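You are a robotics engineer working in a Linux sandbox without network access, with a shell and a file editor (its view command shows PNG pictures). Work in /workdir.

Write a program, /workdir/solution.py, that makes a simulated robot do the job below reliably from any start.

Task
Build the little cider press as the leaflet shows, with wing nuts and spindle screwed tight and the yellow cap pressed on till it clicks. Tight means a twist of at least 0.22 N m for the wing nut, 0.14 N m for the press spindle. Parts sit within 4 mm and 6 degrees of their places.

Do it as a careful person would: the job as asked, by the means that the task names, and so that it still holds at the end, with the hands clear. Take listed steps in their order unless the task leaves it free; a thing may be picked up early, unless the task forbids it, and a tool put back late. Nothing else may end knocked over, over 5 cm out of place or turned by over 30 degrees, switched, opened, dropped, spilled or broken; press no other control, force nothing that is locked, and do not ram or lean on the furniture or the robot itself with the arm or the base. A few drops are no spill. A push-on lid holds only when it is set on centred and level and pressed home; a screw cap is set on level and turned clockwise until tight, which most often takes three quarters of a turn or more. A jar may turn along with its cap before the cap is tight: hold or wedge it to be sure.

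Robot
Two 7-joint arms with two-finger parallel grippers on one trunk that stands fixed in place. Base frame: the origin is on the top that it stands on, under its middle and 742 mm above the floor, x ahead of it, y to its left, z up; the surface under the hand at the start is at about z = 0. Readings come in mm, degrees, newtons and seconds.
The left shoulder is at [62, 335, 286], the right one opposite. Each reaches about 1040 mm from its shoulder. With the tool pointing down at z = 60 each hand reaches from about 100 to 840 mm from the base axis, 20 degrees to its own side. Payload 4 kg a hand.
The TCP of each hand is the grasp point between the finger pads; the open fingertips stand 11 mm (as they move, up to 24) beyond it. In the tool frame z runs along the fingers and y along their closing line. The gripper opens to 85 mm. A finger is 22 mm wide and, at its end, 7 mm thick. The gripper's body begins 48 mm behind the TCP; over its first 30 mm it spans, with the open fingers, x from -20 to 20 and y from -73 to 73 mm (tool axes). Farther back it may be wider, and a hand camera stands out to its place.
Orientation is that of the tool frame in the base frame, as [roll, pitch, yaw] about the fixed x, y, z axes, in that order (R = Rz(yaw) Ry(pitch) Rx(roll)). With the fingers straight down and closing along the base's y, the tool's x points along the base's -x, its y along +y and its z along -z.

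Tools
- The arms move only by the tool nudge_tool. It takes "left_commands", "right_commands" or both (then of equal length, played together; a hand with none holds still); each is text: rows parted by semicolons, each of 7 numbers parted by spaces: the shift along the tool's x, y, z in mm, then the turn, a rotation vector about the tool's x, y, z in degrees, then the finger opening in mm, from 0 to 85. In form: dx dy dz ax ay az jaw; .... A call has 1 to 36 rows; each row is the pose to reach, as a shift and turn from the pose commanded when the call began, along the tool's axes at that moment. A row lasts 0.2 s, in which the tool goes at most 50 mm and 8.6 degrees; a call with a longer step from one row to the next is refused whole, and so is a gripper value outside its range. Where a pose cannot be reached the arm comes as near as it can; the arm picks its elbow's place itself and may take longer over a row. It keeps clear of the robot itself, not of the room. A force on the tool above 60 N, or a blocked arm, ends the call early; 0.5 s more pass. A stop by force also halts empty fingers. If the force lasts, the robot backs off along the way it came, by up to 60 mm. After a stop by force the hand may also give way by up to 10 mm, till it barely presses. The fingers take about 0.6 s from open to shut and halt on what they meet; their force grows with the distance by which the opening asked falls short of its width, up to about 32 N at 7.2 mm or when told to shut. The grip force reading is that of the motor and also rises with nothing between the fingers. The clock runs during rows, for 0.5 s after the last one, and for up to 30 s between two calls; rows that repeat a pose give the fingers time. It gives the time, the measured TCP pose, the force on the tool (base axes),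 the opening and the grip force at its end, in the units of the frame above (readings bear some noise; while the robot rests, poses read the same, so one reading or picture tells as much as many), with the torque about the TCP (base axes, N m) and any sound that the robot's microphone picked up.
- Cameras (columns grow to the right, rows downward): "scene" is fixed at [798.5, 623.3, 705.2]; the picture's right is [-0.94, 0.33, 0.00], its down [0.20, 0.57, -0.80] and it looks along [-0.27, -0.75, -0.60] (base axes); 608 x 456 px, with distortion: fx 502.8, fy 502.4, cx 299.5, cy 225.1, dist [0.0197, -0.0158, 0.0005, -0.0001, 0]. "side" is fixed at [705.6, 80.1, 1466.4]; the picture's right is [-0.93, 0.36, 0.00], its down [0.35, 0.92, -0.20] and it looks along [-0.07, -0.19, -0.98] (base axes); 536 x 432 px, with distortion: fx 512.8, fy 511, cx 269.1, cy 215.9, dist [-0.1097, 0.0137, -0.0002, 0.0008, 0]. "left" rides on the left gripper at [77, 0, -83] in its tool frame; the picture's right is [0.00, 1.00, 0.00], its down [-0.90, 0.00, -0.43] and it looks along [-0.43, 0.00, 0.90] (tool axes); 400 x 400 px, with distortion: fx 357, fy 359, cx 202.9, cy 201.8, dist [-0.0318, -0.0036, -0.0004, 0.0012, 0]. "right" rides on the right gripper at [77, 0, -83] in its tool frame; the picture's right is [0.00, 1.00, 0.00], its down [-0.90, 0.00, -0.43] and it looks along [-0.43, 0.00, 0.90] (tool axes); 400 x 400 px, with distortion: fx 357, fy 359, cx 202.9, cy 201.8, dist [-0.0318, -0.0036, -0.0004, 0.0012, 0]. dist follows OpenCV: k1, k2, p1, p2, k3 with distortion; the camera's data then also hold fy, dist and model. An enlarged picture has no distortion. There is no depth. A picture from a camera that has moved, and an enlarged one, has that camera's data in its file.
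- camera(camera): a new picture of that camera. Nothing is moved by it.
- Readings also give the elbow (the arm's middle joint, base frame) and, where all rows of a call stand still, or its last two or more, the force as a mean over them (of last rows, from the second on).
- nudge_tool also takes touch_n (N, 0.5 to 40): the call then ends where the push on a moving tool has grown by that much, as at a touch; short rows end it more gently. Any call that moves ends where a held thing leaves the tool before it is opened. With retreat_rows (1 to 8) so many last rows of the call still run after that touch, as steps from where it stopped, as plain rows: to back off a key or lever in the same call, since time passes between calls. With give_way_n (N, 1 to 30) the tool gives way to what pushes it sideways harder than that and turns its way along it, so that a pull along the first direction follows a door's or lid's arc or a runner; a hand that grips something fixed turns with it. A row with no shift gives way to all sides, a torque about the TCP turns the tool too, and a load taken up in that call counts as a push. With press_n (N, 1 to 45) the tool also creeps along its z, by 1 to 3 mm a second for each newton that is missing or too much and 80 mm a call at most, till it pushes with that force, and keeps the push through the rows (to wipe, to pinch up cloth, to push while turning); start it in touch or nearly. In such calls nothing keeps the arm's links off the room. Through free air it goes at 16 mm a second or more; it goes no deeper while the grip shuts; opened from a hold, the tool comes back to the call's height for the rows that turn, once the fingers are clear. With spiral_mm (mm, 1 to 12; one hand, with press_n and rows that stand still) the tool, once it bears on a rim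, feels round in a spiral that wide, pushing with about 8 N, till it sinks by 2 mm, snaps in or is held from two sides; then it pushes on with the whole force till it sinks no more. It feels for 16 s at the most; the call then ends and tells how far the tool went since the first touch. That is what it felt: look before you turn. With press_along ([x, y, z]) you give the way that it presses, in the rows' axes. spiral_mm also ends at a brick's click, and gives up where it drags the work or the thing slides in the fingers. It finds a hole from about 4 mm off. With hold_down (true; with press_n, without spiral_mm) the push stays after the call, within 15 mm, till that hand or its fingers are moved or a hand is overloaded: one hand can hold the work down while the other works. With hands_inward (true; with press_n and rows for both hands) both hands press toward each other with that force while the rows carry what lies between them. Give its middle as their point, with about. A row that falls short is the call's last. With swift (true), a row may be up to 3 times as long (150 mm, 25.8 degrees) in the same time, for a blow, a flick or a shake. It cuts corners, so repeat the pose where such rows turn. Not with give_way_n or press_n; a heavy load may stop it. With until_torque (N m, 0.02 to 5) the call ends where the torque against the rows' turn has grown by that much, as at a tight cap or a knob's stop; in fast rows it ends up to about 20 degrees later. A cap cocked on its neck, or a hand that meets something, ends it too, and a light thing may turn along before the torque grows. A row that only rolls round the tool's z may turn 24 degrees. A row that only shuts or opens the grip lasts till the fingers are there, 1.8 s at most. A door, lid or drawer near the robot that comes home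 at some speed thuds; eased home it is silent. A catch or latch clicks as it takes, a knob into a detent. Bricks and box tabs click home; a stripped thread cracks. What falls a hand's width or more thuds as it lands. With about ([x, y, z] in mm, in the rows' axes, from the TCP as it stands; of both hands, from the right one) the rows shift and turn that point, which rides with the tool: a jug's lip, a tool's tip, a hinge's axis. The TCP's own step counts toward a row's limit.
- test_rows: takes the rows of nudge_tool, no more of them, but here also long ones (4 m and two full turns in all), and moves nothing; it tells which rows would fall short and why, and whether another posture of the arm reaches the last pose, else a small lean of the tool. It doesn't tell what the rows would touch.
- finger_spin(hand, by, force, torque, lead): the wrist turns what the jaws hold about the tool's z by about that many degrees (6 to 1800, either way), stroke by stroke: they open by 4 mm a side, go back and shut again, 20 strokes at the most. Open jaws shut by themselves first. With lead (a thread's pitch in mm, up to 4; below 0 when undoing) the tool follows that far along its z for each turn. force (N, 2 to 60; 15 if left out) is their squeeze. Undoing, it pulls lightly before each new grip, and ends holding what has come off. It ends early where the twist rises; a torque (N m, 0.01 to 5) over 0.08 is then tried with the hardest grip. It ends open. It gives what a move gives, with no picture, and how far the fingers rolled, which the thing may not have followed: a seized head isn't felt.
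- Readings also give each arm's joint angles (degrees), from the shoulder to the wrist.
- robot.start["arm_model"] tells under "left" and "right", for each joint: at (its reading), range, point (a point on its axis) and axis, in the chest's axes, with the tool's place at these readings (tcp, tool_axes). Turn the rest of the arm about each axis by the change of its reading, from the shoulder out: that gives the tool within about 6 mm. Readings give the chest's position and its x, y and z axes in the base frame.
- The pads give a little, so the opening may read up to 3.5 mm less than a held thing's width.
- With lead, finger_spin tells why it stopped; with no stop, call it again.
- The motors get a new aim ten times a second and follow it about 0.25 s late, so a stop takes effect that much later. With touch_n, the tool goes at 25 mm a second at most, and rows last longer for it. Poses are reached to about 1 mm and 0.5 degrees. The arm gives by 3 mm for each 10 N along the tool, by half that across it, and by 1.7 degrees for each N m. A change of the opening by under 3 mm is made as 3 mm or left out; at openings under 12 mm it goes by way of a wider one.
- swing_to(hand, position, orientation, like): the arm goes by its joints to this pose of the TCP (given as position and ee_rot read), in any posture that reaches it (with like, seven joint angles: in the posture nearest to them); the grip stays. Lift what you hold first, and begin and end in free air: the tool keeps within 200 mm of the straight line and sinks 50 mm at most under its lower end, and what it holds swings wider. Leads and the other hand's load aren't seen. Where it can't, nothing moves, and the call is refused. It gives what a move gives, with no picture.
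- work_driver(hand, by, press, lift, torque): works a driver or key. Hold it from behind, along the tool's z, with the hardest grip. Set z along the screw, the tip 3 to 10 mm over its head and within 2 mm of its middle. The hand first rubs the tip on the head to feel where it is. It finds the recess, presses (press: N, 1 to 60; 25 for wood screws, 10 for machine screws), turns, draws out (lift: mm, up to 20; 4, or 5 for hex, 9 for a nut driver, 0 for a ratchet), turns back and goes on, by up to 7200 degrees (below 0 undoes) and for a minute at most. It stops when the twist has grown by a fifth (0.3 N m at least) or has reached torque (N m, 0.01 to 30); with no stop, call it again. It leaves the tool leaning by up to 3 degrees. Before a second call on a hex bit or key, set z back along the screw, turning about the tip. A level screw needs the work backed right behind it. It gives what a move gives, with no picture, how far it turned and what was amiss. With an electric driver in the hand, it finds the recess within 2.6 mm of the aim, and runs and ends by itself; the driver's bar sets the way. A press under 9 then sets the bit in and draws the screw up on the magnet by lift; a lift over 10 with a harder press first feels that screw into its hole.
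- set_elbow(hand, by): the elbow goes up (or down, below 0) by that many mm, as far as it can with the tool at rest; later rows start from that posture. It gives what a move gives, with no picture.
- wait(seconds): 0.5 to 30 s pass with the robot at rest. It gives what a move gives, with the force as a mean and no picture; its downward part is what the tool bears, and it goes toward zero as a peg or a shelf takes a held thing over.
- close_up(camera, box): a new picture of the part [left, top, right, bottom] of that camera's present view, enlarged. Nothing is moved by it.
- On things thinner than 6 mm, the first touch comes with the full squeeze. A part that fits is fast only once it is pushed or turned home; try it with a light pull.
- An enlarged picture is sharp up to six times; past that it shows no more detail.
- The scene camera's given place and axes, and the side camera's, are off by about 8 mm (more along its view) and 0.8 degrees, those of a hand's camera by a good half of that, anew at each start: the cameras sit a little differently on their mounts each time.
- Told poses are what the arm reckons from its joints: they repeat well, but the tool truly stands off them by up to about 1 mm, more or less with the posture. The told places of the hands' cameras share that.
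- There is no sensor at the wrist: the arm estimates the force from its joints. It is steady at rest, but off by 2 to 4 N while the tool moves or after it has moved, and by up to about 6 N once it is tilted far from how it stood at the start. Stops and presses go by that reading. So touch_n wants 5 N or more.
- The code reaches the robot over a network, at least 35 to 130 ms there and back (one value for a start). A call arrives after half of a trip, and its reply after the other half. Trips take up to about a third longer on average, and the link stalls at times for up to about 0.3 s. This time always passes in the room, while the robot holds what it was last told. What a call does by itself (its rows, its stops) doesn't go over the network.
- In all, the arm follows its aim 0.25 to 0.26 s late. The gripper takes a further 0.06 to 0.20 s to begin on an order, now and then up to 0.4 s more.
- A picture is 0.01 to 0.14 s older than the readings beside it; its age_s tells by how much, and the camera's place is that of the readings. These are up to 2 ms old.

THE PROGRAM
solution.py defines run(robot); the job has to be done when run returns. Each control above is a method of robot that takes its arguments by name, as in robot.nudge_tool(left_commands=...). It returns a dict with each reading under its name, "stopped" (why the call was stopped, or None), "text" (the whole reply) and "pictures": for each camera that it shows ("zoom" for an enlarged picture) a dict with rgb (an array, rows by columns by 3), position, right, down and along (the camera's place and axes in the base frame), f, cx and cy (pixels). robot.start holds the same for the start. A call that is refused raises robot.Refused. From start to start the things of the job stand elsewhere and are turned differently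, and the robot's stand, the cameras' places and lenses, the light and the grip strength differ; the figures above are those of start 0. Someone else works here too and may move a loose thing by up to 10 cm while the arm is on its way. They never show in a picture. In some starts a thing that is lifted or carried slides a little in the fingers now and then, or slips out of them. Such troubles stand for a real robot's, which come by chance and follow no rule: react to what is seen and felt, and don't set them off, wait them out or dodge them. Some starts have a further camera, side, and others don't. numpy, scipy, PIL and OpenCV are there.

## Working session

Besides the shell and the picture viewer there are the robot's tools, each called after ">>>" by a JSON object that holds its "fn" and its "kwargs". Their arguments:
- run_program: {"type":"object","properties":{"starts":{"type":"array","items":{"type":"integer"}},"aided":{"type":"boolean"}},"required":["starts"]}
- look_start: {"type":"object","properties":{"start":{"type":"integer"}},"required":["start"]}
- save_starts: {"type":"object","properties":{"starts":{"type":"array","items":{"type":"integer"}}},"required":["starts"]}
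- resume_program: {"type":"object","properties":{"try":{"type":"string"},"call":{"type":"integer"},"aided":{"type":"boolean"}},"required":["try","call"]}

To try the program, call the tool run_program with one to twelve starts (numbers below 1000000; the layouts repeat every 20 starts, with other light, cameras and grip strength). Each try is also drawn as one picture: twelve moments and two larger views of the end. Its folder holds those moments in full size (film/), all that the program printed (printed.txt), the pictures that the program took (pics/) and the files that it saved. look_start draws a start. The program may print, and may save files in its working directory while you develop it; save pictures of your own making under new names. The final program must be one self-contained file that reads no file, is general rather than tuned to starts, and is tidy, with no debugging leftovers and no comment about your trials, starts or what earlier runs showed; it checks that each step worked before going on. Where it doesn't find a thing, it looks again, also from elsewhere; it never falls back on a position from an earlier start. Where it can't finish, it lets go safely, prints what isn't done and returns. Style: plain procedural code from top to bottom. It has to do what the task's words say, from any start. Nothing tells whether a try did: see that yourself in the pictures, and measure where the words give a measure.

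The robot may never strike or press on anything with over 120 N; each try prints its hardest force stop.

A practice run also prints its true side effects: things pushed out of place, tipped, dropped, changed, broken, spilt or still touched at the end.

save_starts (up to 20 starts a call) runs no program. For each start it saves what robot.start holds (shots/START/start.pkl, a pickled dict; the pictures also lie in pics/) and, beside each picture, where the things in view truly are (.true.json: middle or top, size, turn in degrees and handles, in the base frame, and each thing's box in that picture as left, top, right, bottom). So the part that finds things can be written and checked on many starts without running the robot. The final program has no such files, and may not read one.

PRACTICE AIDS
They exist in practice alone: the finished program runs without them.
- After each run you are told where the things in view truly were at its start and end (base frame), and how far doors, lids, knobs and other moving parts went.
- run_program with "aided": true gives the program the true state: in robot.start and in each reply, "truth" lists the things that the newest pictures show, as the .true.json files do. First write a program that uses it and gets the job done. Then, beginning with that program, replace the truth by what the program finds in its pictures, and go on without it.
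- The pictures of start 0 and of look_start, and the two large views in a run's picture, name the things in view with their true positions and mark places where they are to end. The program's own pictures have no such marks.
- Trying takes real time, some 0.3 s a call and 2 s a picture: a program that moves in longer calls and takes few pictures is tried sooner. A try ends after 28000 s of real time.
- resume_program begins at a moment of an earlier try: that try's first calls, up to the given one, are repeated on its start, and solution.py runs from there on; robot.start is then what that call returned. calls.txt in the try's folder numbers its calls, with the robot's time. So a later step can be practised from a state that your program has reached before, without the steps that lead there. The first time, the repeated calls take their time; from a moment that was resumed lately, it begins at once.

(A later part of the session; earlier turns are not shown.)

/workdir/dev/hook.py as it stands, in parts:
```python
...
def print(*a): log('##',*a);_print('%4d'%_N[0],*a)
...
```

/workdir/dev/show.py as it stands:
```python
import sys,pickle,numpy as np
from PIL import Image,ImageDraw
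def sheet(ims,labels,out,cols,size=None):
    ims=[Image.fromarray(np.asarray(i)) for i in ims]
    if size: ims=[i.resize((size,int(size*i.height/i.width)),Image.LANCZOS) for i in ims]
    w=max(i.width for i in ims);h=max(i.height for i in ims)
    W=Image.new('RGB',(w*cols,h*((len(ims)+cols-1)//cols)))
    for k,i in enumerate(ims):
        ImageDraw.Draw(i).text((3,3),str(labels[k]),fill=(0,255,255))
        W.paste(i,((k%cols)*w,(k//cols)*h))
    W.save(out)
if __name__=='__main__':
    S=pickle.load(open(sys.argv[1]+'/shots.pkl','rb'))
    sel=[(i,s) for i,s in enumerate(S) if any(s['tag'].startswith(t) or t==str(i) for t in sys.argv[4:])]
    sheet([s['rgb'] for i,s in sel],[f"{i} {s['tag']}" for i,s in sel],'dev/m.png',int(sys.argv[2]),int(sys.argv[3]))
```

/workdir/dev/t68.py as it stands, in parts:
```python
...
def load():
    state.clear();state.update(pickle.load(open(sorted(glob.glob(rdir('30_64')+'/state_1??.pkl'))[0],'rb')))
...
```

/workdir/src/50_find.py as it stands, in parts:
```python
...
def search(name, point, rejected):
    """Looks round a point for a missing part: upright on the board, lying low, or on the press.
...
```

```bash
cd /workdir && sed -n 1,98p src/40_motion.py | head -100; sed -n 114,123p src/40_motion.py; sed -n 166,311p src/40_motion.py
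```

```text
# ---------------------------------------------------------------- what is known

def note(reply):
    """Keeps the readings of a reply."""
    state["sounds"] += str(reply.get("heard", ""))
    for hand in HANDS:
        if hand + "_position" in reply:
            roll, pitch, yaw = reply[hand + "_ee_rot"]
            state[hand].update(pose=pose(*reply[hand + "_position"], yaw, pitch, roll), width=reply[hand + "_width"],
                               force=np.array(reply.get(hand + "_mean force", reply[hand + "_contact_force"])),
                               torque=np.array(reply[hand + "_ft_torque"]), joints=reply[hand + "_joint angles"])
    return reply


def begin(robot):
    """built and shunned are in the press's frame, which each arm reckons a little differently.
    found holds the loose parts' places, and trail the point where a part that went astray was last."""
    state.clear()
    state.update(robot=robot, sounds="", built=[], shunned=[], found={name: [] for name in PARTS}, stands=[], trail=None,
                 searches=0, left={}, right={})
    note(robot.start)
    for hand in HANDS:
        arm, lens = state[hand], make_view(robot.start["pictures"][hand])
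        mount = inv(arm["pose"]) @ lens["pose"]
        arm.update({"aim": arm["pose"], "jaw": 85, "load": None, "lens": lens, "mount": mount, "told mount": mount})


def standing(hand):
    """The press as far as it is built."""
    return [(body_of(name), state[hand]["press"] @ place) for name, place in state["built"]]


def fixed_things(hand):
    return standing(hand) + [(body_of(name), state[hand]["press"] @ place) for name, place in state["shunned"]]


def loose_parts():
    return [(body_of(name), place) for name, places in state["found"].items() for place in places]


def missing(name):
    """How many parts of a kind are at no known place."""
    in_work = [built for built, _ in state["built"]] + [state[hand]["load"] for hand in HANDS]
    return PARTS[name]["count"] - in_work.count(name) - len(state["found"][name])


def headway():
    """How high things may stand whose places are not known."""
    if not state["built"]:
        return LEAFLET_TOP
    return BOARD + max([25] + [SHAPES[name]["height"] for name in PARTS if missing(name)])


def points_of(things):
    return np.vstack([np.zeros((0, 3))] + [moved(place, thing["points"]) for thing, place in things])


def held_pose(hand):
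    return state[hand]["pose"] @ inv(state[hand]["grip"])


def check_load(hand):
    arm, name = state[hand], state[hand]["load"]
    if name and arm["width"] < 2:
        arm["load"], state["trail"] = None, middle_of(name, held_pose(hand))
        raise Trouble(f"the {name} slipped out of the fingers")


# ---------------------------------------------------------------- what the arms can do

def other_hand(hand):
    return HANDS[1 - HANDS.index(hand)]


def azimuth(hand, place):
    x, y = place[:2, 3] - SHOULDER[hand][:2]
    return np.degrees(np.arctan2(y, x))


def wrist_offset(hand, tool):
    return tool[:3, 3] - HAND_LENGTH * tool[:3, 2] - SHOULDER[hand]


def headroom(hand, tool):
    """How much higher than this pose the tool can go."""
    x, y, z = wrist_offset(hand, tool)
    return max(0.0, np.sqrt(max(0.0, REACH ** 2 - x * x - y * y)) - z)


def wrist_angles(hand, tool):
    """About how far the last three joints are from their middles at this pose, with the elbow up."""
    x, y, z = wrist_offset(hand, tool)
    stretch = norm([x, y, z])
    bend = np.arccos(np.clip((FOREARM ** 2 + stretch ** 2 - UPPER_ARM ** 2) / (2 * FOREARM * stretch), -1, 1))
    turn = pose(yaw=np.degrees(np.arctan2(y, x)), pitch=np.degrees(np.arccos(z / stretch) + bend)).T @ tool
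    return np.degrees(np.arctan2(turn[1, 2], turn[0, 2])), tilt_of(turn), np.degrees(np.arctan2(turn[2, 1], turn[2, 0]))


            + (max(0, turn - 70) + max(0, swing - 50)) / 25 + max(0, turn - 135) / 2 + max(0, crossing - 150) / 20)


def nearest_hand(place):
    return min(HANDS, key=lambda hand: strain(hand, downward(*place[:2, 3], 230, azimuth(hand, place)))
               + norm(place[:2, 3] - SHOULDER[hand][:2]) / 1000)


# ---------------------------------------------------------------- moving

def lift(hand, height):
    glide(hand, raised(state[hand]["aim"], np.clip(height, 0, headroom(hand, state[hand]["aim"]))), step=25)


def feel(hand, target, force=8):
    """Goes slowly to the target. Tells whether it got there without touching anything."""
    poses = between(state[hand]["aim"], target, 4.5)
    return not any(send(hand, poses[first:first + 36], touch_n=force)["stopped"] for first in range(0, len(poses), 36))


def set_jaw(hand, jaw):
    send(hand, [state[hand]["aim"]] * 2, jaw)


def clear_heights(hand, way):
    """For each tool pose of a way, the height at which the hand and its load pass over what may be under them."""
    arm, body = state[hand], hand_shape(12, 85)["points"][::3]
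    if arm["load"]:
        body = np.r_[body, moved(inv(arm["grip"]), SHAPES[arm["load"]]["points"][::2])]
    tops, least = points_of(fixed_things(hand) + loose_parts() + state["stands"]), headway()
    tops, heights = tops[tops[:, 2] > least], []
    for tool in way:
        points = moved(tool, body)
        under = np.where(cdist(points[:, :2], tops[:, :2]) < 32, tops[:, 2], 0).max(axis=1, initial=least)
        heights.append(tool[2, 3] + max(0.0, np.max(under + 18 - points[:, 2])))
    return np.minimum(np.maximum.accumulate(heights), np.maximum.accumulate(heights[::-1])[::-1])


def arched(hand, way):
    """The way raised to clear what is under it, as far as the arm can."""
    return [raised(tool, min(height - tool[2, 3], headroom(hand, tool))) for tool, height in zip(way, clear_heights(hand, way))]


def carrying_way(hand, way):
    """Of a way and some that bow to its sides, the one that keeps the load lowest and over the board."""
    options, side = [], np.cross((way[-1] - way[0])[:3, 3], [0, 0, 1])
    for bow in (0, -0.15, 0.15, -0.3, 0.3):
        bulge = bow * np.sin(np.linspace(0, np.pi, len(way)))
        bowed = arched(hand, [pose(*side * share) @ tool for tool, share in zip(way, bulge)])
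        _, outward, heights = moved(inv(state[hand]["press"]), np.array(bowed)[:, :3, 3]).T
        if bow == 0 or max(strain(hand, tool) for tool in bowed) < BARRED:
            options.append((heights.mean() + 50 * abs(bow) + 2 * max(0, np.abs(outward - 50).max() - 130), bowed))
    return min(options, key=lambda option: option[0])[1]


def travel(hand, target, jaw=None):
    """Goes up, across above everything on the way, and down to the target; with a load it goes gently."""
    arm = state[hand]
    start, joint = arm["aim"], arm["joints"][6] * (1 if hand == "right" else -1)
    swing = wrist_turn(hand, target) - joint - wrapped(wrist_turn(hand, start) - joint)
    swing += azimuth(hand, target) - azimuth(hand, start)
    swing += wrapped(heading(target) - heading(start) - swing)
    first, last = (six_of(inv(downward(*end[:3, 3], heading(end))) @ end) for end in (start, target))
    count = int(max(gap(start, target) / (17 if arm["load"] else 30), (abs(swing) + norm(last - first)) / 7)) + 2
    way = [downward(*(start + share * (target - start))[:3, 3], heading(start) + share * swing)
           @ twist(first + share * (last - first)) for share in np.linspace(0, 1, count)]
    poses = [start]
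    for tool in (carrying_way if arm["load"] else arched)(hand, way) + [target]:
        poses += between(poses[-1], tool, 25 if arm["load"] else 45)
    follow(hand, poses[1:], jaw)
    if np.abs(six_of(inv(target) @ arm["pose"])).max() > 4:
        glide(hand, target)
    if np.abs(six_of(inv(target) @ arm["pose"])).max() > 6:
        raise Trouble(f"the {hand} hand did not get to {target[:3, 3].round()}")


def is_parked(hand):
    return norm(state[hand]["pose"][:3, 3] - PARK[hand]) < 10


def park(hand):
    if not is_parked(hand):
        travel(hand, downward(*PARK[hand], azimuth(hand, pose(*PARK[hand]))), None if state[hand]["load"] else 85)


def use(hand):
    """Gets the other hand out of the way, and unwinds this one's arm if it nears the ends of its joints."""
    arm = state[hand]
    park(other_hand(hand))
    if (max(abs(arm["joints"][k]) for k in (0, 2, 4)) > 115 or arm["joints"][1] < -25) and not arm["load"]:
        park(hand)
        lift(hand, 60)
        tool = raised(arm["aim"], 10)
        plain = [azimuth(hand, tool) * (1 if hand == "right" else -1), 15, 0, 75, 0, 90, 0]
        with contextlib.suppress(state["robot"].Refused):
            note(state["robot"].swing_to(hand=hand, position=tool[:3, 3].tolist(), orientation=[180, 0, heading(tool)], like=plain))
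        arm["aim"] = arm["pose"]
    return hand


# ---------------------------------------------------------------- looking

def look(hand, point=None, radius=None):
    """A view from the hand's camera, enlarged to the radius about a point if one is given."""
    arm = state[hand]
    note(state["robot"].wait(seconds=0.5))
    size = arm["lens"]["rgb"].shape[0]
    corner, side = np.zeros(2), size
    if point is not None:
        view = dict(arm["lens"], pose=arm["pose"] @ arm["mount"])
        side = int(np.clip(2 * arm["lens"]["f"] * radius / norm(point - view["pose"][:3, 3]), size / 6, size))
        corner = np.clip(project(view, point) - side / 2, 0, size - side)
    left, top = corner.astype(int).tolist()
    view = make_view(state["robot"].close_up(camera=hand, box=[left, top, left + side, top + side])["pictures"]["zoom"])
    tool = view["pose"] @ inv(arm["told mount"])
    tool[:3, 3] = arm["pose"][:3, 3]
    view.update(tool=tool, pose=tool @ arm["mount"], fingers=[(finger_shape(arm["width"]), tool)])
    return view


def viewpoint(hand, point, yaw, distance, lean=0.0):
    """The tool pose from which the camera looks at a point; a lean turns the view towards straight down."""
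    tool = downward(0, 0, 0, yaw) @ pose(pitch=lean)
    camera = tool @ state[hand]["mount"]
    tool[:3, 3] = point - camera[:3, 3] - distance * camera[:3, 2]
    return tool


def is_screened(hand, tool, point, things):
    """Whether the things hide a point from the hand's camera at a tool pose."""
    return hidden(point[None], (tool @ state[hand]["mount"])[:3, 3], things)[0]


def look_from(hand, tool, point=None, radius=None):
    """A list of the view from a tool pose; it is empty if the hand does not get there."""
    try:
        travel(use(hand), tool, 85)
    except Trouble:
        return []
    return [look(hand, point, radius)]


def look_around(hand, point, radius, count, lean=0):
    """Up to count views of what lies within the radius of a point, from sides as far apart as the arm can manage."""
    tools, views, things = [], [], fixed_things(hand) + loose_parts()
    for turn in (-115, -80, -40, 0, 40, 80, 115):
        options = (viewpoint(hand, point, azimuth(hand, pose(*point)) + turn, max(2 * radius, 230) + farther, lean + more)
                   for farther in (0, 70, 140) for more in (0, 12, -12, 24))
        options = [tool for tool in options if strain(hand, tool) < BARRED and abs(wrist_turn(hand, tool)) < 140
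                   and lowest_of_hand(tool) > headway() and clearance(hand_shape(12, 85), tool, things) > 12]
        if options:
            tools.append(min(options, key=lambda tool: is_screened(hand, tool, point, standing(hand))))
    tools.sort(key=lambda tool: wrist_turn(hand, tool) * np.sign(-wrist_turn(hand, state[hand]["aim"]) or 1))
    for k in np.unique(np.linspace(0, len(tools) - 1, count).round().astype(int)) if tools else ():
        views += look_from(hand, tools[k], point, radius)
    return views
```

```bash
cd /workdir && cat > dev/t71.py <<'E'
import glob,re,json,sys,numpy as np,cv2
d=sys.argv[1];t0,t1=float(sys.argv[2]),float(sys.argv[3])
calls=[l.split() for l in open(d+'/calls.txt')]
cam=[(int(c[0]),float(c[1]),c[3]) for c in calls if c[3] in('camera','close_up')]
P=sorted(glob.glob(d+'/pics/*.png'),key=lambda p:int(re.search(r'/(\d+)_',p.split('pics')[1])[1]))[-len(cam):]
T=[]
for p,(n,t,k) in zip(P,cam):
    if t0<=t<=t1:
        j=json.load(open(p.replace('.png','.json')))
        a=cv2.resize(cv2.imread(p),(200,200),interpolation=cv2.INTER_AREA);cv2.putText(a,f'{n} {t:.0f}s',(3,16),0,.55,(0,0,0),4);cv2.putText(a,f'{n} {t:.0f}s',(3,16),0,.55,(255,255,255),1)
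        T.append(a)
        if len(sys.argv)>4: print(n,t,p.split('/')[-1],j['position'],np.round(j['along'],2),round(j['f']))
print(len(T));T=T[:48];T+=[T[0]*0]*(-len(T)%8)
cv2.imwrite('dev/m.png',np.vstack([np.hstack(T[k:k+8]) for k in range(0,len(T),8)]))
E
python3 dev/t71.py runs/035_start79 900 1400 v | head -60
```

```text
487 901.9 535_zoom.png [438.0, -429.8, 344.4] [ 0.14  0.3  -0.94] 393
490 906.9 538_zoom.png [449.1, -398.7, 271.4] [ 0.14  0.3  -0.94] 660
493 912.7 541_zoom.png [597.7, -331.2, 250.0] [-0.52 -0.01 -0.85] 657
496 918.6 544_zoom.png [449.7, -262.2, 270.9] [ 0.14 -0.3  -0.94] 660
499 928.0 547_zoom.png [547.9, -292.3, 266.7] [-0.37 -0.22 -0.9 ] 682
503 931.6 551_zoom.png [547.0, -292.1, 212.2] [-0.37 -0.22 -0.9 ] 530
515 955.5 564_zoom.png [437.4, -223.7, 345.0] [ 0.15 -0.3  -0.94] 394
518 959.8 567_zoom.png [572.2, -251.7, 344.8] [-0.25 -0.22 -0.94] 393
521 964.2 570_zoom.png [574.2, -398.3, 344.8] [-0.25  0.21 -0.94] 394
524 968.5 573_zoom.png [440.0, -430.4, 344.9] [ 0.13  0.3  -0.94] 394
527 988.2 576_zoom.png [377.5, -403.2, 289.3] [ 0.12  0.31 -0.94] 862
530 994.1 580_zoom.png [454.9, -312.4, 303.3] [-0.13 -0.01 -0.99] 862
533 999.6 583_zoom.png [397.0, -278.2, 303.2] [ 0.06 -0.11 -0.99] 862
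541 1025.4 591_zoom.png [308.0, -359.0, 172.3] [ 0.43  0.19 -0.88] 606
545 1028.9 595_zoom.png [309.4, -356.5, 119.8] [ 0.42  0.18 -0.89] 477
556 1052.5 607_zoom.png [340.6, -429.7, 344.5] [ 0.13  0.31 -0.94] 393
559 1056.7 610_zoom.png [475.3, -397.1, 343.7] [-0.26  0.21 -0.94] 393
562 1061.2 613_zoom.png [472.8, -250.7, 344.5] [-0.25 -0.22 -0.94] 394
565 1065.4 616_zoom.png [336.4, -223.6, 343.5] [ 0.15 -0.3  -0.94] 393
568 1087.6 619_zoom.png [342.9, -238.1, 294.3] [ 0.15 -0.3  -0.94] 862
571 1093.1 622_zoom.png [483.0, -324.1, 294.5] [-0.33 -0.01 -0.94] 862
574 1098.5 625_zoom.png [346.1, -415.2, 294.5] [ 0.13  0.31 -0.94] 862
578 1109.6 630_zoom.png [581.1, -328.1, 107.8] [-0.86  0.01 -0.51] 671
582 1113.1 634_zoom.png [553.7, -327.5, 65.5] [-0.86  0.01 -0.5 ] 545
589 1127.1 641_zoom.png [519.5, -233.4, 292.3] [-0.3   0.41 -0.86] 543
592 1129.5 644_zoom.png [515.5, -227.6, 294.8] [-0.26  0.37 -0.89] 551
598 1135.7 650_zoom.png [534.4, -255.5, 297.9] [-0.26  0.37 -0.89] 650
601 1139.8 653_zoom.png [347.7, -74.6, 370.3] [ 0.26 -0.2  -0.94] 394
604 1144.1 656_zoom.png [483.1, -41.2, 369.2] [-0.14 -0.31 -0.94] 393
607 1148.6 659_zoom.png [547.1, -171.9, 369.8] [-0.32  0.07 -0.94] 394
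610 1152.8 662_zoom.png [439.9, -258.2, 369.7] [-0.01  0.33 -0.94] 393
613 1186.1 666_zoom.png [594.1, -258.2, 344.2] [ 0.03  0.33 -0.94] 393
616 1190.3 669_zoom.png [712.9, -186.2, 344.8] [-0.31  0.11 -0.94] 394
619 1194.7 672_zoom.png [665.7, -47.8, 344.8] [-0.17 -0.29 -0.94] 394
622 1199.0 675_zoom.png [527.3, -62.8, 344.1] [ 0.24 -0.24 -0.94] 394
625 1225.7 678_zoom.png [150.2, -104.9, 345.4] [ 0.31 -0.12 -0.94] 394
628 1229.9 681_zoom.png [268.4, -31.9, 344.5] [-0.03 -0.33 -0.94] 393
631 1234.4 684_zoom.png [370.6, -137.4, 344.7] [-0.33 -0.03 -0.94] 394
638 1251.6 692_zoom.png [292.8, -253.5, 343.8] [-0.11  0.31 -0.94] 393
641 1276.8 695_zoom.png [390.6, -76.4, 292.9] [-0.04  0.12 -0.99] 657
645 1283.4 699_zoom.png [438.9, 3.3, 282.7] [-0.24 -0.22 -0.94] 657
648 1288.9 702_zoom.png [314.5, -15.3, 283.2] [ 0.31 -0.13 -0.94] 660
655 1307.9 709_zoom.png [334.8, 3.5, 356.6] [ 0.3   0.16 -0.94] 393
658 1312.1 712_zoom.png [461.8, -54.6, 356.8] [-0.08  0.32 -0.94] 394
661 1316.6 716_zoom.png [548.7, 62.1, 357.5] [-0.33 -0.02 -0.94] 394
664 1320.8 719_zoom.png [459.2, 168.5, 357.2] [-0.07 -0.33 -0.94] 394
667 1343.4 722_zoom.png [450.3, 68.9, 315.3] [-0.11 -0.31 -0.94] 862
671 1350.0 726_zoom.png [435.3, -42.6, 259.6] [-0.09  0.09 -0.99] 660
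675 1356.6 730_zoom.png [323.2, -54.5, 315.3] [ 0.32  0.11 -0.94] 862
679 1374.4 734_zoom.png [366.8, -27.9, 219.8] [ 0.18  0.02 -0.98] 566
683 1378.3 738_zoom.png [404.6, -27.2, 169.1] [ 0.18  0.02 -0.98] 395
690 1392.6 746_zoom.png [445.8, -134.6, 368.9] [-0.09  0.31 -0.94] 393
693 1396.9 749_zoom.png [530.0, -24.2, 368.9] [-0.34 -0.01 -0.94] 393
53
```

View /workdir/dev/m.png

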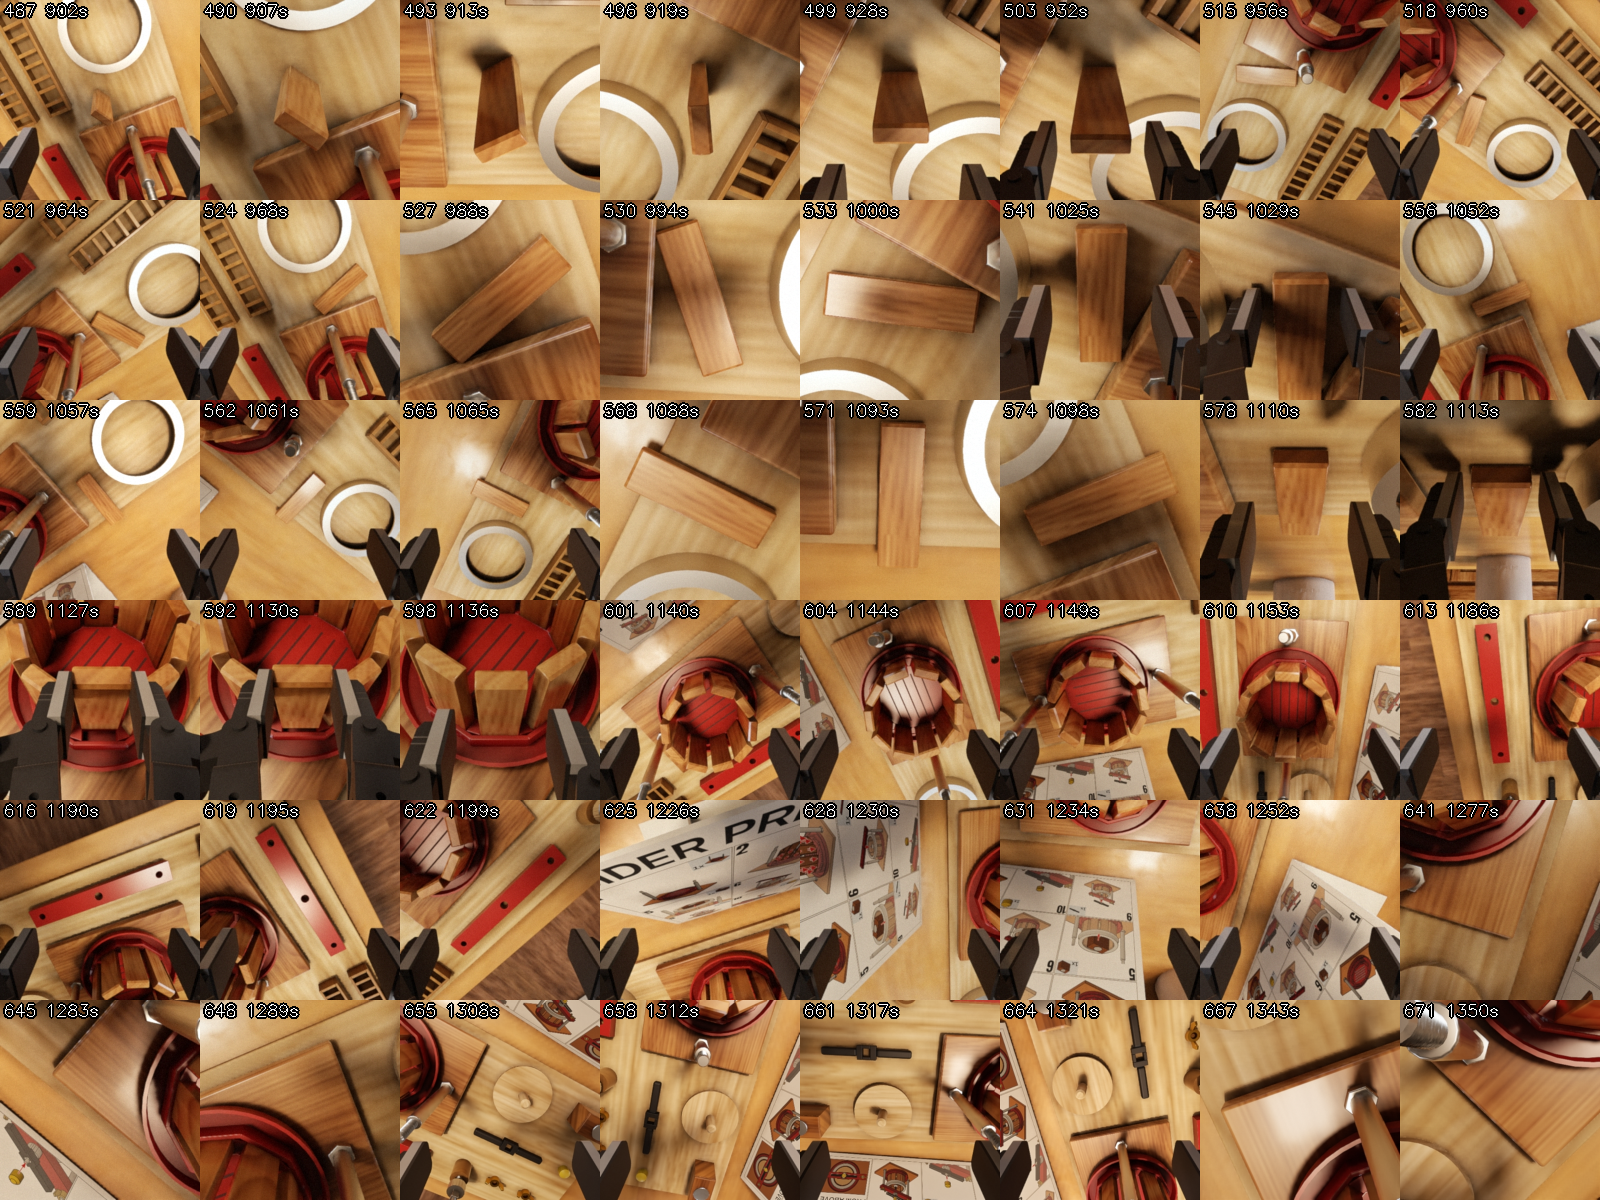

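```bash
cd /workdir && python3 dev/t71.py runs/035_start79 440 900 v | head -70
```

```text
271 441.1 306_zoom.png [551.1, -410.2, 270.4] [ 0.05 -0.33 -0.94] 660
274 446.5 310_zoom.png [631.1, -507.4, 270.5] [-0.32  0.1  -0.94] 657
277 452.0 313_zoom.png [509.2, -539.5, 270.2] [ 0.22  0.25 -0.94] 657
280 459.9 316_zoom.png [559.6, -562.0, 266.7] [-0.    0.43 -0.9 ] 682
284 463.4 320_zoom.png [560.2, -561.5, 211.9] [-0.    0.43 -0.9 ] 527
290 474.9 327_zoom.png [466.3, -132.1, 272.8] [-0.25 -0.35 -0.9 ] 528
297 481.6 334_zoom.png [469.5, -128.7, 302.4] [-0.27 -0.36 -0.89] 672
301 488.5 338_zoom.png [628.1, -561.5, 267.2] [-0.    0.43 -0.9 ] 682
305 492.1 342_zoom.png [627.8, -561.6, 212.0] [ 0.    0.43 -0.9 ] 528
311 504.6 349_zoom.png [456.5, -129.0, 272.5] [-0.   -0.43 -0.9 ] 528
317 510.7 355_zoom.png [456.3, -128.6, 303.9] [-0.   -0.43 -0.9 ] 672
321 518.9 359_zoom.png [561.1, -607.8, 267.7] [-0.01  0.43 -0.9 ] 682
325 522.5 363_zoom.png [560.6, -606.8, 212.7] [-0.    0.43 -0.9 ] 530
331 533.5 370_zoom.png [586.1, -187.7, 273.4] [-0.41  0.13 -0.9 ] 528
336 540.3 375_zoom.png [503.1, -277.6, 370.2] [ 0.03  0.33 -0.94] 394
339 544.5 378_zoom.png [620.4, -202.5, 369.7] [-0.32  0.1  -0.94] 394
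342 549.0 381_zoom.png [569.9, -64.9, 369.8] [-0.16 -0.29 -0.94] 394
345 553.2 384_zoom.png [432.8, -83.4, 369.7] [ 0.24 -0.24 -0.94] 394
348 585.9 388_zoom.png [345.8, -93.8, 382.4] [ 0.27 -0.19 -0.94] 657
351 591.3 391_zoom.png [472.3, -101.7, 382.3] [-0.29 -0.17 -0.94] 660
354 596.8 394_zoom.png [410.6, -212.7, 382.7] [-0.03  0.33 -0.94] 657
357 602.6 397_zoom.png [470.8, -204.0, 281.3] [-0.01  0.33 -0.94] 660
360 608.0 400_zoom.png [536.4, -95.7, 281.2] [-0.29 -0.15 -0.94] 660
363 613.5 403_zoom.png [411.1, -81.7, 281.1] [ 0.26 -0.21 -0.94] 660
366 619.4 407_zoom.png [348.1, -73.8, 369.9] [ 0.26 -0.21 -0.94] 393
369 623.6 410_zoom.png [482.0, -40.9, 369.5] [-0.13 -0.31 -0.94] 393
372 628.1 413_zoom.png [547.4, -171.7, 369.7] [-0.32  0.08 -0.94] 394
375 632.4 416_zoom.png [439.6, -258.0, 369.9] [-0.01  0.33 -0.94] 394
378 638.6 419_zoom.png [408.1, -353.1, 271.2] [ 0.09  0.32 -0.94] 660
382 645.4 423_zoom.png [461.2, -278.6, 281.8] [-0.13 -0.02 -0.99] 660
386 652.0 428_zoom.png [377.6, -199.4, 336.9] [ 0.18 -0.28 -0.94] 862
389 685.6 432_zoom.png [528.1, -62.8, 345.4] [ 0.23 -0.24 -0.94] 394
392 689.9 435_zoom.png [665.6, -48.5, 345.3] [-0.17 -0.29 -0.94] 394
395 694.3 438_zoom.png [712.9, -186.4, 344.6] [-0.32  0.12 -0.94] 393
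398 698.6 441_zoom.png [594.0, -258.5, 344.4] [ 0.04  0.33 -0.94] 394
401 721.3 444_zoom.png [384.8, -446.7, 343.8] [ 0.15  0.3  -0.94] 393
404 725.6 448_zoom.png [520.7, -421.6, 344.3] [-0.25  0.22 -0.94] 393
407 730.0 451_zoom.png [526.5, -275.0, 344.3] [-0.26 -0.21 -0.94] 393
410 734.3 454_zoom.png [392.4, -239.3, 344.0] [ 0.13 -0.31 -0.94] 393
413 758.2 457_zoom.png [546.4, -387.2, 234.8] [ 0.06 -0.33 -0.94] 657
416 763.6 461_zoom.png [630.7, -481.2, 235.2] [-0.32  0.08 -0.94] 660
419 769.1 464_zoom.png [510.3, -517.4, 234.9] [ 0.21  0.25 -0.94] 657
422 774.0 467_zoom.png [503.5, -534.1, 245.4] [ 0.22  0.25 -0.94] 660
425 779.5 470_zoom.png [624.1, -500.7, 245.3] [-0.32  0.1  -0.94] 657
428 784.9 473_zoom.png [543.7, -403.7, 245.7] [ 0.05 -0.33 -0.94] 660
431 790.9 476_zoom.png [562.0, -239.4, 344.2] [ 0.13 -0.31 -0.94] 393
434 795.1 479_zoom.png [695.9, -274.7, 345.1] [-0.26 -0.21 -0.94] 394
437 799.6 482_zoom.png [691.8, -420.9, 344.2] [-0.26  0.22 -0.94] 393
440 803.9 486_zoom.png [555.6, -447.3, 343.9] [ 0.15  0.3  -0.94] 393
443 809.5 489_zoom.png [692.3, -401.9, 270.5] [ 0.14  0.3  -0.94] 660
446 815.0 492_zoom.png [800.6, -336.2, 269.8] [-0.34 -0.   -0.94] 657
449 820.4 495_zoom.png [694.8, -265.6, 270.4] [ 0.14 -0.31 -0.94] 660
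452 841.3 498_zoom.png [541.8, -322.0, 242.7] [ 0.11 -0.32 -0.94] 657
455 847.0 502_zoom.png [639.8, -403.6, 242.6] [-0.33  0.04 -0.94] 660
458 852.4 505_zoom.png [524.3, -456.0, 242.2] [ 0.18  0.28 -0.94] 657
461 858.3 508_zoom.png [627.5, -607.7, 267.1] [-0.    0.43 -0.9 ] 682
465 861.7 512_zoom.png [628.4, -606.9, 211.9] [-0.    0.43 -0.9 ] 526
478 889.0 525_zoom.png [436.1, -222.2, 343.8] [ 0.15 -0.31 -0.94] 393
481 893.2 529_zoom.png [571.1, -252.5, 344.0] [-0.25 -0.22 -0.94] 393
484 897.7 532_zoom.png [573.3, -398.5, 344.4] [-0.26  0.21 -0.94] 394
60
```

View /workdir/dev/m.png

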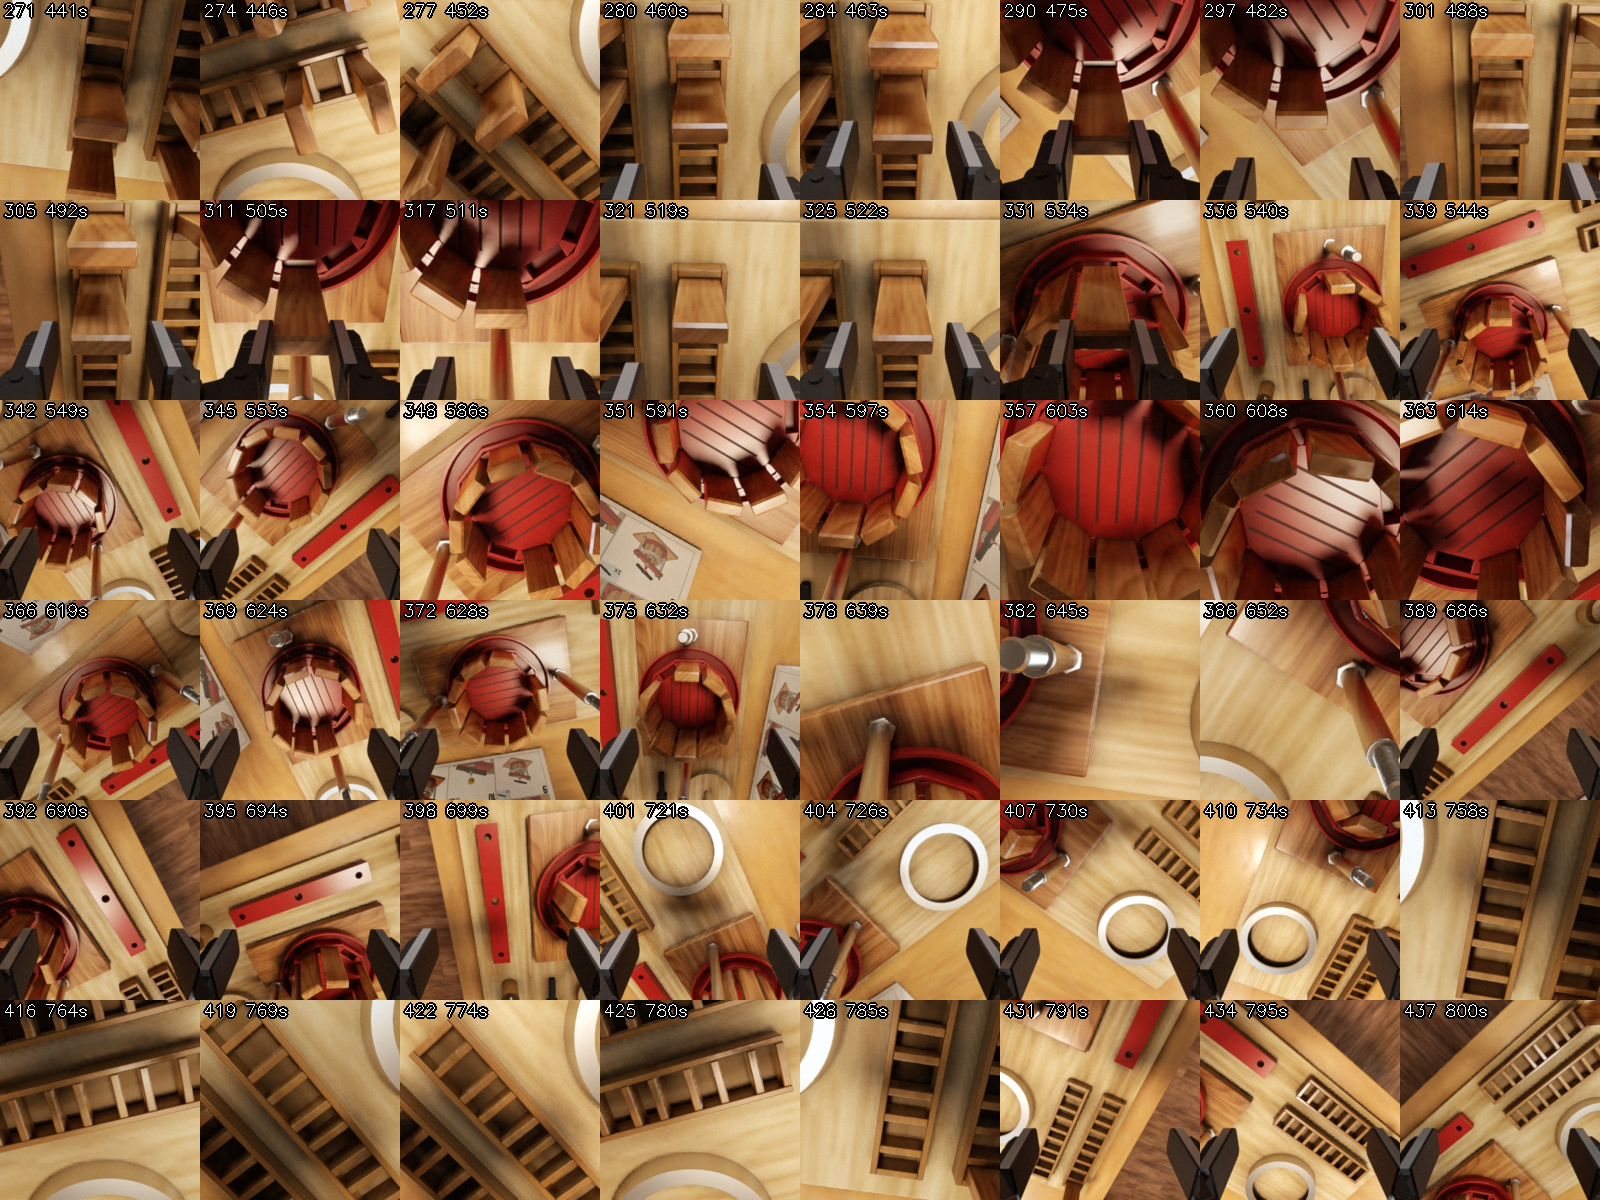

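```bash
cd /workdir && ls -l --time-style=full-iso runs/035_start*/printed.txt runs/035_start78/solution.py runs/035_start78/pics/000_left.png | awk '{print $7,$9}' && cat dev/ld.py && ls runs/030_start63 | head -50 | tr '\n' ' ' && grep -h " locate " runs/030_start63/log.txt | cut -c1-140 && python3 - <<'E'
import glob,re,numpy as np,collections
Q=collections.defaultdict(list)
for f in glob.glob('runs/02[789]_*/log.txt')+glob.glob('runs/030_*/log.txt'):
    for l in open(f):
        m=re.search(r' locate \w+ (\w+) (\[.*?\]|None).* q([\d. ]+)',l)
        if m: Q[m[1]].append(max(map(float,m[3].split())))
for k,v in Q.items(): print(k,len(v),np.round(sorted(v)[:8],2),np.median(v))
E
```

```text
00:00:00.000000000 runs/035_start78/pics/000_left.png
15:00:18.688888103 runs/035_start78/printed.txt
14:23:21.474801230 runs/035_start78/solution.py
15:18:47.188922377 runs/035_start79/printed.txt
14:57:43.884883317 runs/035_start80/printed.txt
15:15:55.232917060 runs/035_start81/printed.txt
14:57:46.388883395 runs/035_start82/printed.txt
14:58:17.747201623 runs/035_start83/printed.txt
15:02:59.212893067 runs/035_start84/printed.txt
14:58:18.268884380 runs/035_start85/printed.txt
14:58:18.356884383 runs/035_start86/printed.txt
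15:02:28.932892130 runs/035_start87/printed.txt
14:57:41.812883253 runs/035_start88/printed.txt
15:03:14.644893544 runs/035_start89/printed.txt
import pickle,sys,glob,numpy as np,time,re
exec('\n'.join(open(f).read() for f in sorted(glob.glob('src/*.py'))))
from show import sheet
np.set_printoptions(suppress=True,precision=2,linewidth=200)
def P6(m): return None if m is None else np.r_[m[:3,3],Rotation.from_matrix(m[:3,:3]).as_euler('xyz',degrees=True)[::-1]].round(2)
def rd(p):
    out=[]
    with open(p,'rb') as f:
        while 1:
            try: out.append(pickle.load(f))
            except EOFError: return out
def rdir(n):
    n=str(n).split('_');return sorted(glob.glob(f'runs/{int(n[0]):03d}_start'+(n[1] if n[1:] else '*')))[0]
class views:
    "lazy: views('22_0')[i] or [a:b]"
    def __init__(s,n):
        import os
        s.p=rdir(n)+'/views.pkl';ix='dev/ix_%s.pkl'%os.path.basename(rdir(n));s.c={}
        if os.path.exists(ix): s.o=pickle.load(open(ix,'rb'))
        else:
            s.o=[]
            with open(s.p,'rb') as f:
                while 1:
                    t=f.tell()
                    try: pickle.load(f);s.o.append(t)
                    except (EOFError,pickle.UnpicklingError): break
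            pickle.dump(s.o,open(ix,'wb'))
    def __len__(s): return len(s.o)
    def __getitem__(s,i):
        if isinstance(i,slice): return [s[k] for k in range(*i.indices(len(s)))]
        if i not in s.c:
            if len(s.c)>40: s.c.clear()
            with open(s.p,'rb') as f: f.seek(s.o[i]);v=pickle.load(f)
            v['image']=60*np.log(cv2.GaussianBlur(v['rgb'].astype(np.float32),(0,0),.8)+40);v['fingers']=[(finger_shape(v['width']),v['tool'])];v['slant']=1.1
            s.c[i]=v
        return s.c[i]
def draw(v,thing,P,im=None,col=(0,255,255),k=1,others=()):
    if im is None: im=cv2.resize(v['rgb'],None,fx=k,fy=k,interpolation=cv2.INTER_CUBIC)
    E=visible_edges(thing,P,v,others)
    for p in project(v,moved(P,E[:,:3])): cv2.circle(im,tuple(np.round(((p+.5)*k-.5)*16).astype(int).tolist()),12,col,-1,cv2.LINE_AA,4)
    return im
def setup(n):
    "state as after find_press, from an old run"
    st=pickle.load(open(rdir(n)+'/state.pkl','rb'))
    state.clear();state.update(built=[("base",np.eye(4))],shunned=[("table",np.eye(4))]+[("leaflet's space",pose(x)) for x in(-250,250)],found={k:[] for k in PARTS},stands=[],trail=None,sounds='',searches=0)
    for h in HANDS:
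        a=st[h];p=a['press']
        if p[:2,1]@p[:2,3]<0: a['press']=p@pose(yaw=180)
        a['load']=None;state[h]=a
    return st
# board arrangement in the press frame
TRUE={'hoop':[(290,-25)],'plate':[(-230,-45)],'block':[(-365,-60)],'beam':[(0,160)],'handle':[(-260,60)],'spindle':[(-200,150)],'nut':[(-275,150),(-350,150)],'cap':[(-390,60)],'stave':[(201+46*k,y) for k in range(5) for y in(104,172)]}
calls.txt film film.png fits.pkl log.txt pics printed.txt solution.py state.pkl state_129.pkl state_321.pkl state_324.pkl state_370.pkl state_396.pkl state_420.pkl state_444.pkl state_560.pkl state_669.pkl state_673.pkl state_772.pkl state_791.pkl views.pkl  148  274.8 locate left stave [ 0.3 -0.2 -0.  -0.2 -0.1 -0.5] v[40] q0.90 0.91 0.91 
 169  303.5 locate right stave [ 0.1  0.  -0.   0.1 -0.1 -0.1] v[44] q0.84 0.84 0.84 
 188  328.2 locate right stave [-0.3  0.5  1.6  0.5  0.1  0. ] v[48] q0.73 0.74 0.73 
 207  353.6 locate right stave [-0.1 -0.1  0.2 -0.   0.1 -0.3] v[52] q0.93 0.93 0.93 
 226  378.2 locate right stave [ 0.1  0.1  0.4  0.2  0.1 -0.1] v[56] q0.83 0.83 0.83 
 245  403.5 locate right stave [ 0.4 -0.   0.4 -0.1 -0.2  0.1] v[60] q0.78 0.78 0.78 
 264  429.8 locate right stave [-0.2 -0.2  0.2 -0.2  0.  -0.1] v[64] q0.80 0.79 0.79 
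 283  455.7 locate right stave [-0.   0.1  0.7  0.1 -0.1  0.1] v[68] q0.75 0.76 0.75 
 302  480.8 locate right stave [-0.3  0.1  0.2  0.1 -0.  -0.4] v[72] q0.86 0.85 0.85 
 321  506.6 locate right stave [ 0.1 -0.  -0.7 -0.1  0.1 -0.3] v[76] q0.75 0.75 0.75 
 370  587.3 locate right hoop [-0.2  0.  -0.4  0.1 -0.2  0. ] v[88, 89] q1.05 1.05 1.05 
 396  637.8 locate left plate [ 0.  -0.  -0.   0.3  0.1  0. ] v[93, 94] q0.85 0.85 0.85 
 420  679.1 locate left block [-0.1 -0.5 -0.   0.3  0.1 -0.4] v[98, 99] q0.77 0.77 0.77 
 444  721.8 locate left beam [ 0.5 -0.  -0.8 -0.2  0.1 -0.1] v[103, 104] q0.90 0.90 0.90 
 471  762.3 locate left nut [-0.3  0.1  9.3 -0.  -0.3  1.5] v[109] q0.85 0.85 0.85 0.85 0.85 0.83 0.14 
 540  895.5 locate left nut [ -0.    0.2  -0.6  -0.1  -0.1 168.2] v[110] q0.84 0.84 0.83 0.83 0.84 0.84 0.32 
 560  925.7 locate left nut [ -0.2   0.1  -0.4  -0.5  -0.  160.6] v[111] q0.82 0.82 0.80 0.81 0.78 0.83 0.37 
 582  964.9 locate right nut [ 0.4  0.3  8.8  0.1 -0.1  0.9] v[115] q0.87 0.87 0.86 0.87 0.49 0.49 0.05 
 651 1097.8 locate right nut [  0.1   0.2  -1.    0.5  -0.3 165.9] v[116] q0.77 0.76 0.75 0.77 0.45 0.77 0.34 
 669 1122.5 locate right nut [  0.2   0.2  -0.6   0.1  -0.1 161.5] v[117] q0.73 0.75 0.75 0.74 0.72 0.44 0.32 
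 692 1164.7 locate left spindle [ 0.4 -0.1 10.5 -0.1 -0.5  2.1] v[122] q0.80 0.80 0.80 0.79 0.80 0.79 0.16 
 761 1291.2 locate left spindle [ 0.4 -0.2 -0.5 -0.2 -0.5  8.8] v[123] q0.73 0.71 0.75 0.71 0.74 0.73 0.72 
 772 1307.3 locate left spindle [ 0.4 -0.1 -0.8 -0.1 -0.6  2.3] v[124] q0.73 0.74 0.73 0.73 0.73 0.72 0.73 
 791 1335.8 locate left handle [-0.2 -0.1 -0.2 -0.1  0.7  0.3] v[128] q0.81 0.81 0.81 
 811 1365.7 locate left cap [0.1 0.5 1.6 0.  0.1 0. ] v[132] q1.00 0.99 0.98 
 823 1379.8 locate left cap [-0.   0.1  0.6 -0.   0.1 -0. ] v[133] q1.07 1.07 1.07 
stave 445 [0.02 0.03 0.05 0.54 0.58 0.58 0.58 0.59] 0.78
hoop 44 [0.96 0.96 0.97 0.97 0.98 1.   1.   1.  ] 1.04
plate 43 [0.61 0.69 0.77 0.77 0.78 0.79 0.79 0.79] 0.84
block 42 [0.7  0.75 0.75 0.76 0.76 0.76 0.76 0.77] 0.81
beam 42 [0.84 0.85 0.85 0.86 0.87 0.87 0.87 0.88] 0.9
nut 278 [0.66 0.72 0.72 0.73 0.74 0.74 0.74 0.74] 0.86
spindle 157 [0.67 0.69 0.71 0.71 0.71 0.71 0.72 0.74] 0.8
handle 39 [0.72 0.72 0.72 0.73 0.73 0.74 0.74 0.74] 0.77
cap 78 [0.96 1.   1.   1.   1.02 1.03 1.03 1.03] 1.09
```

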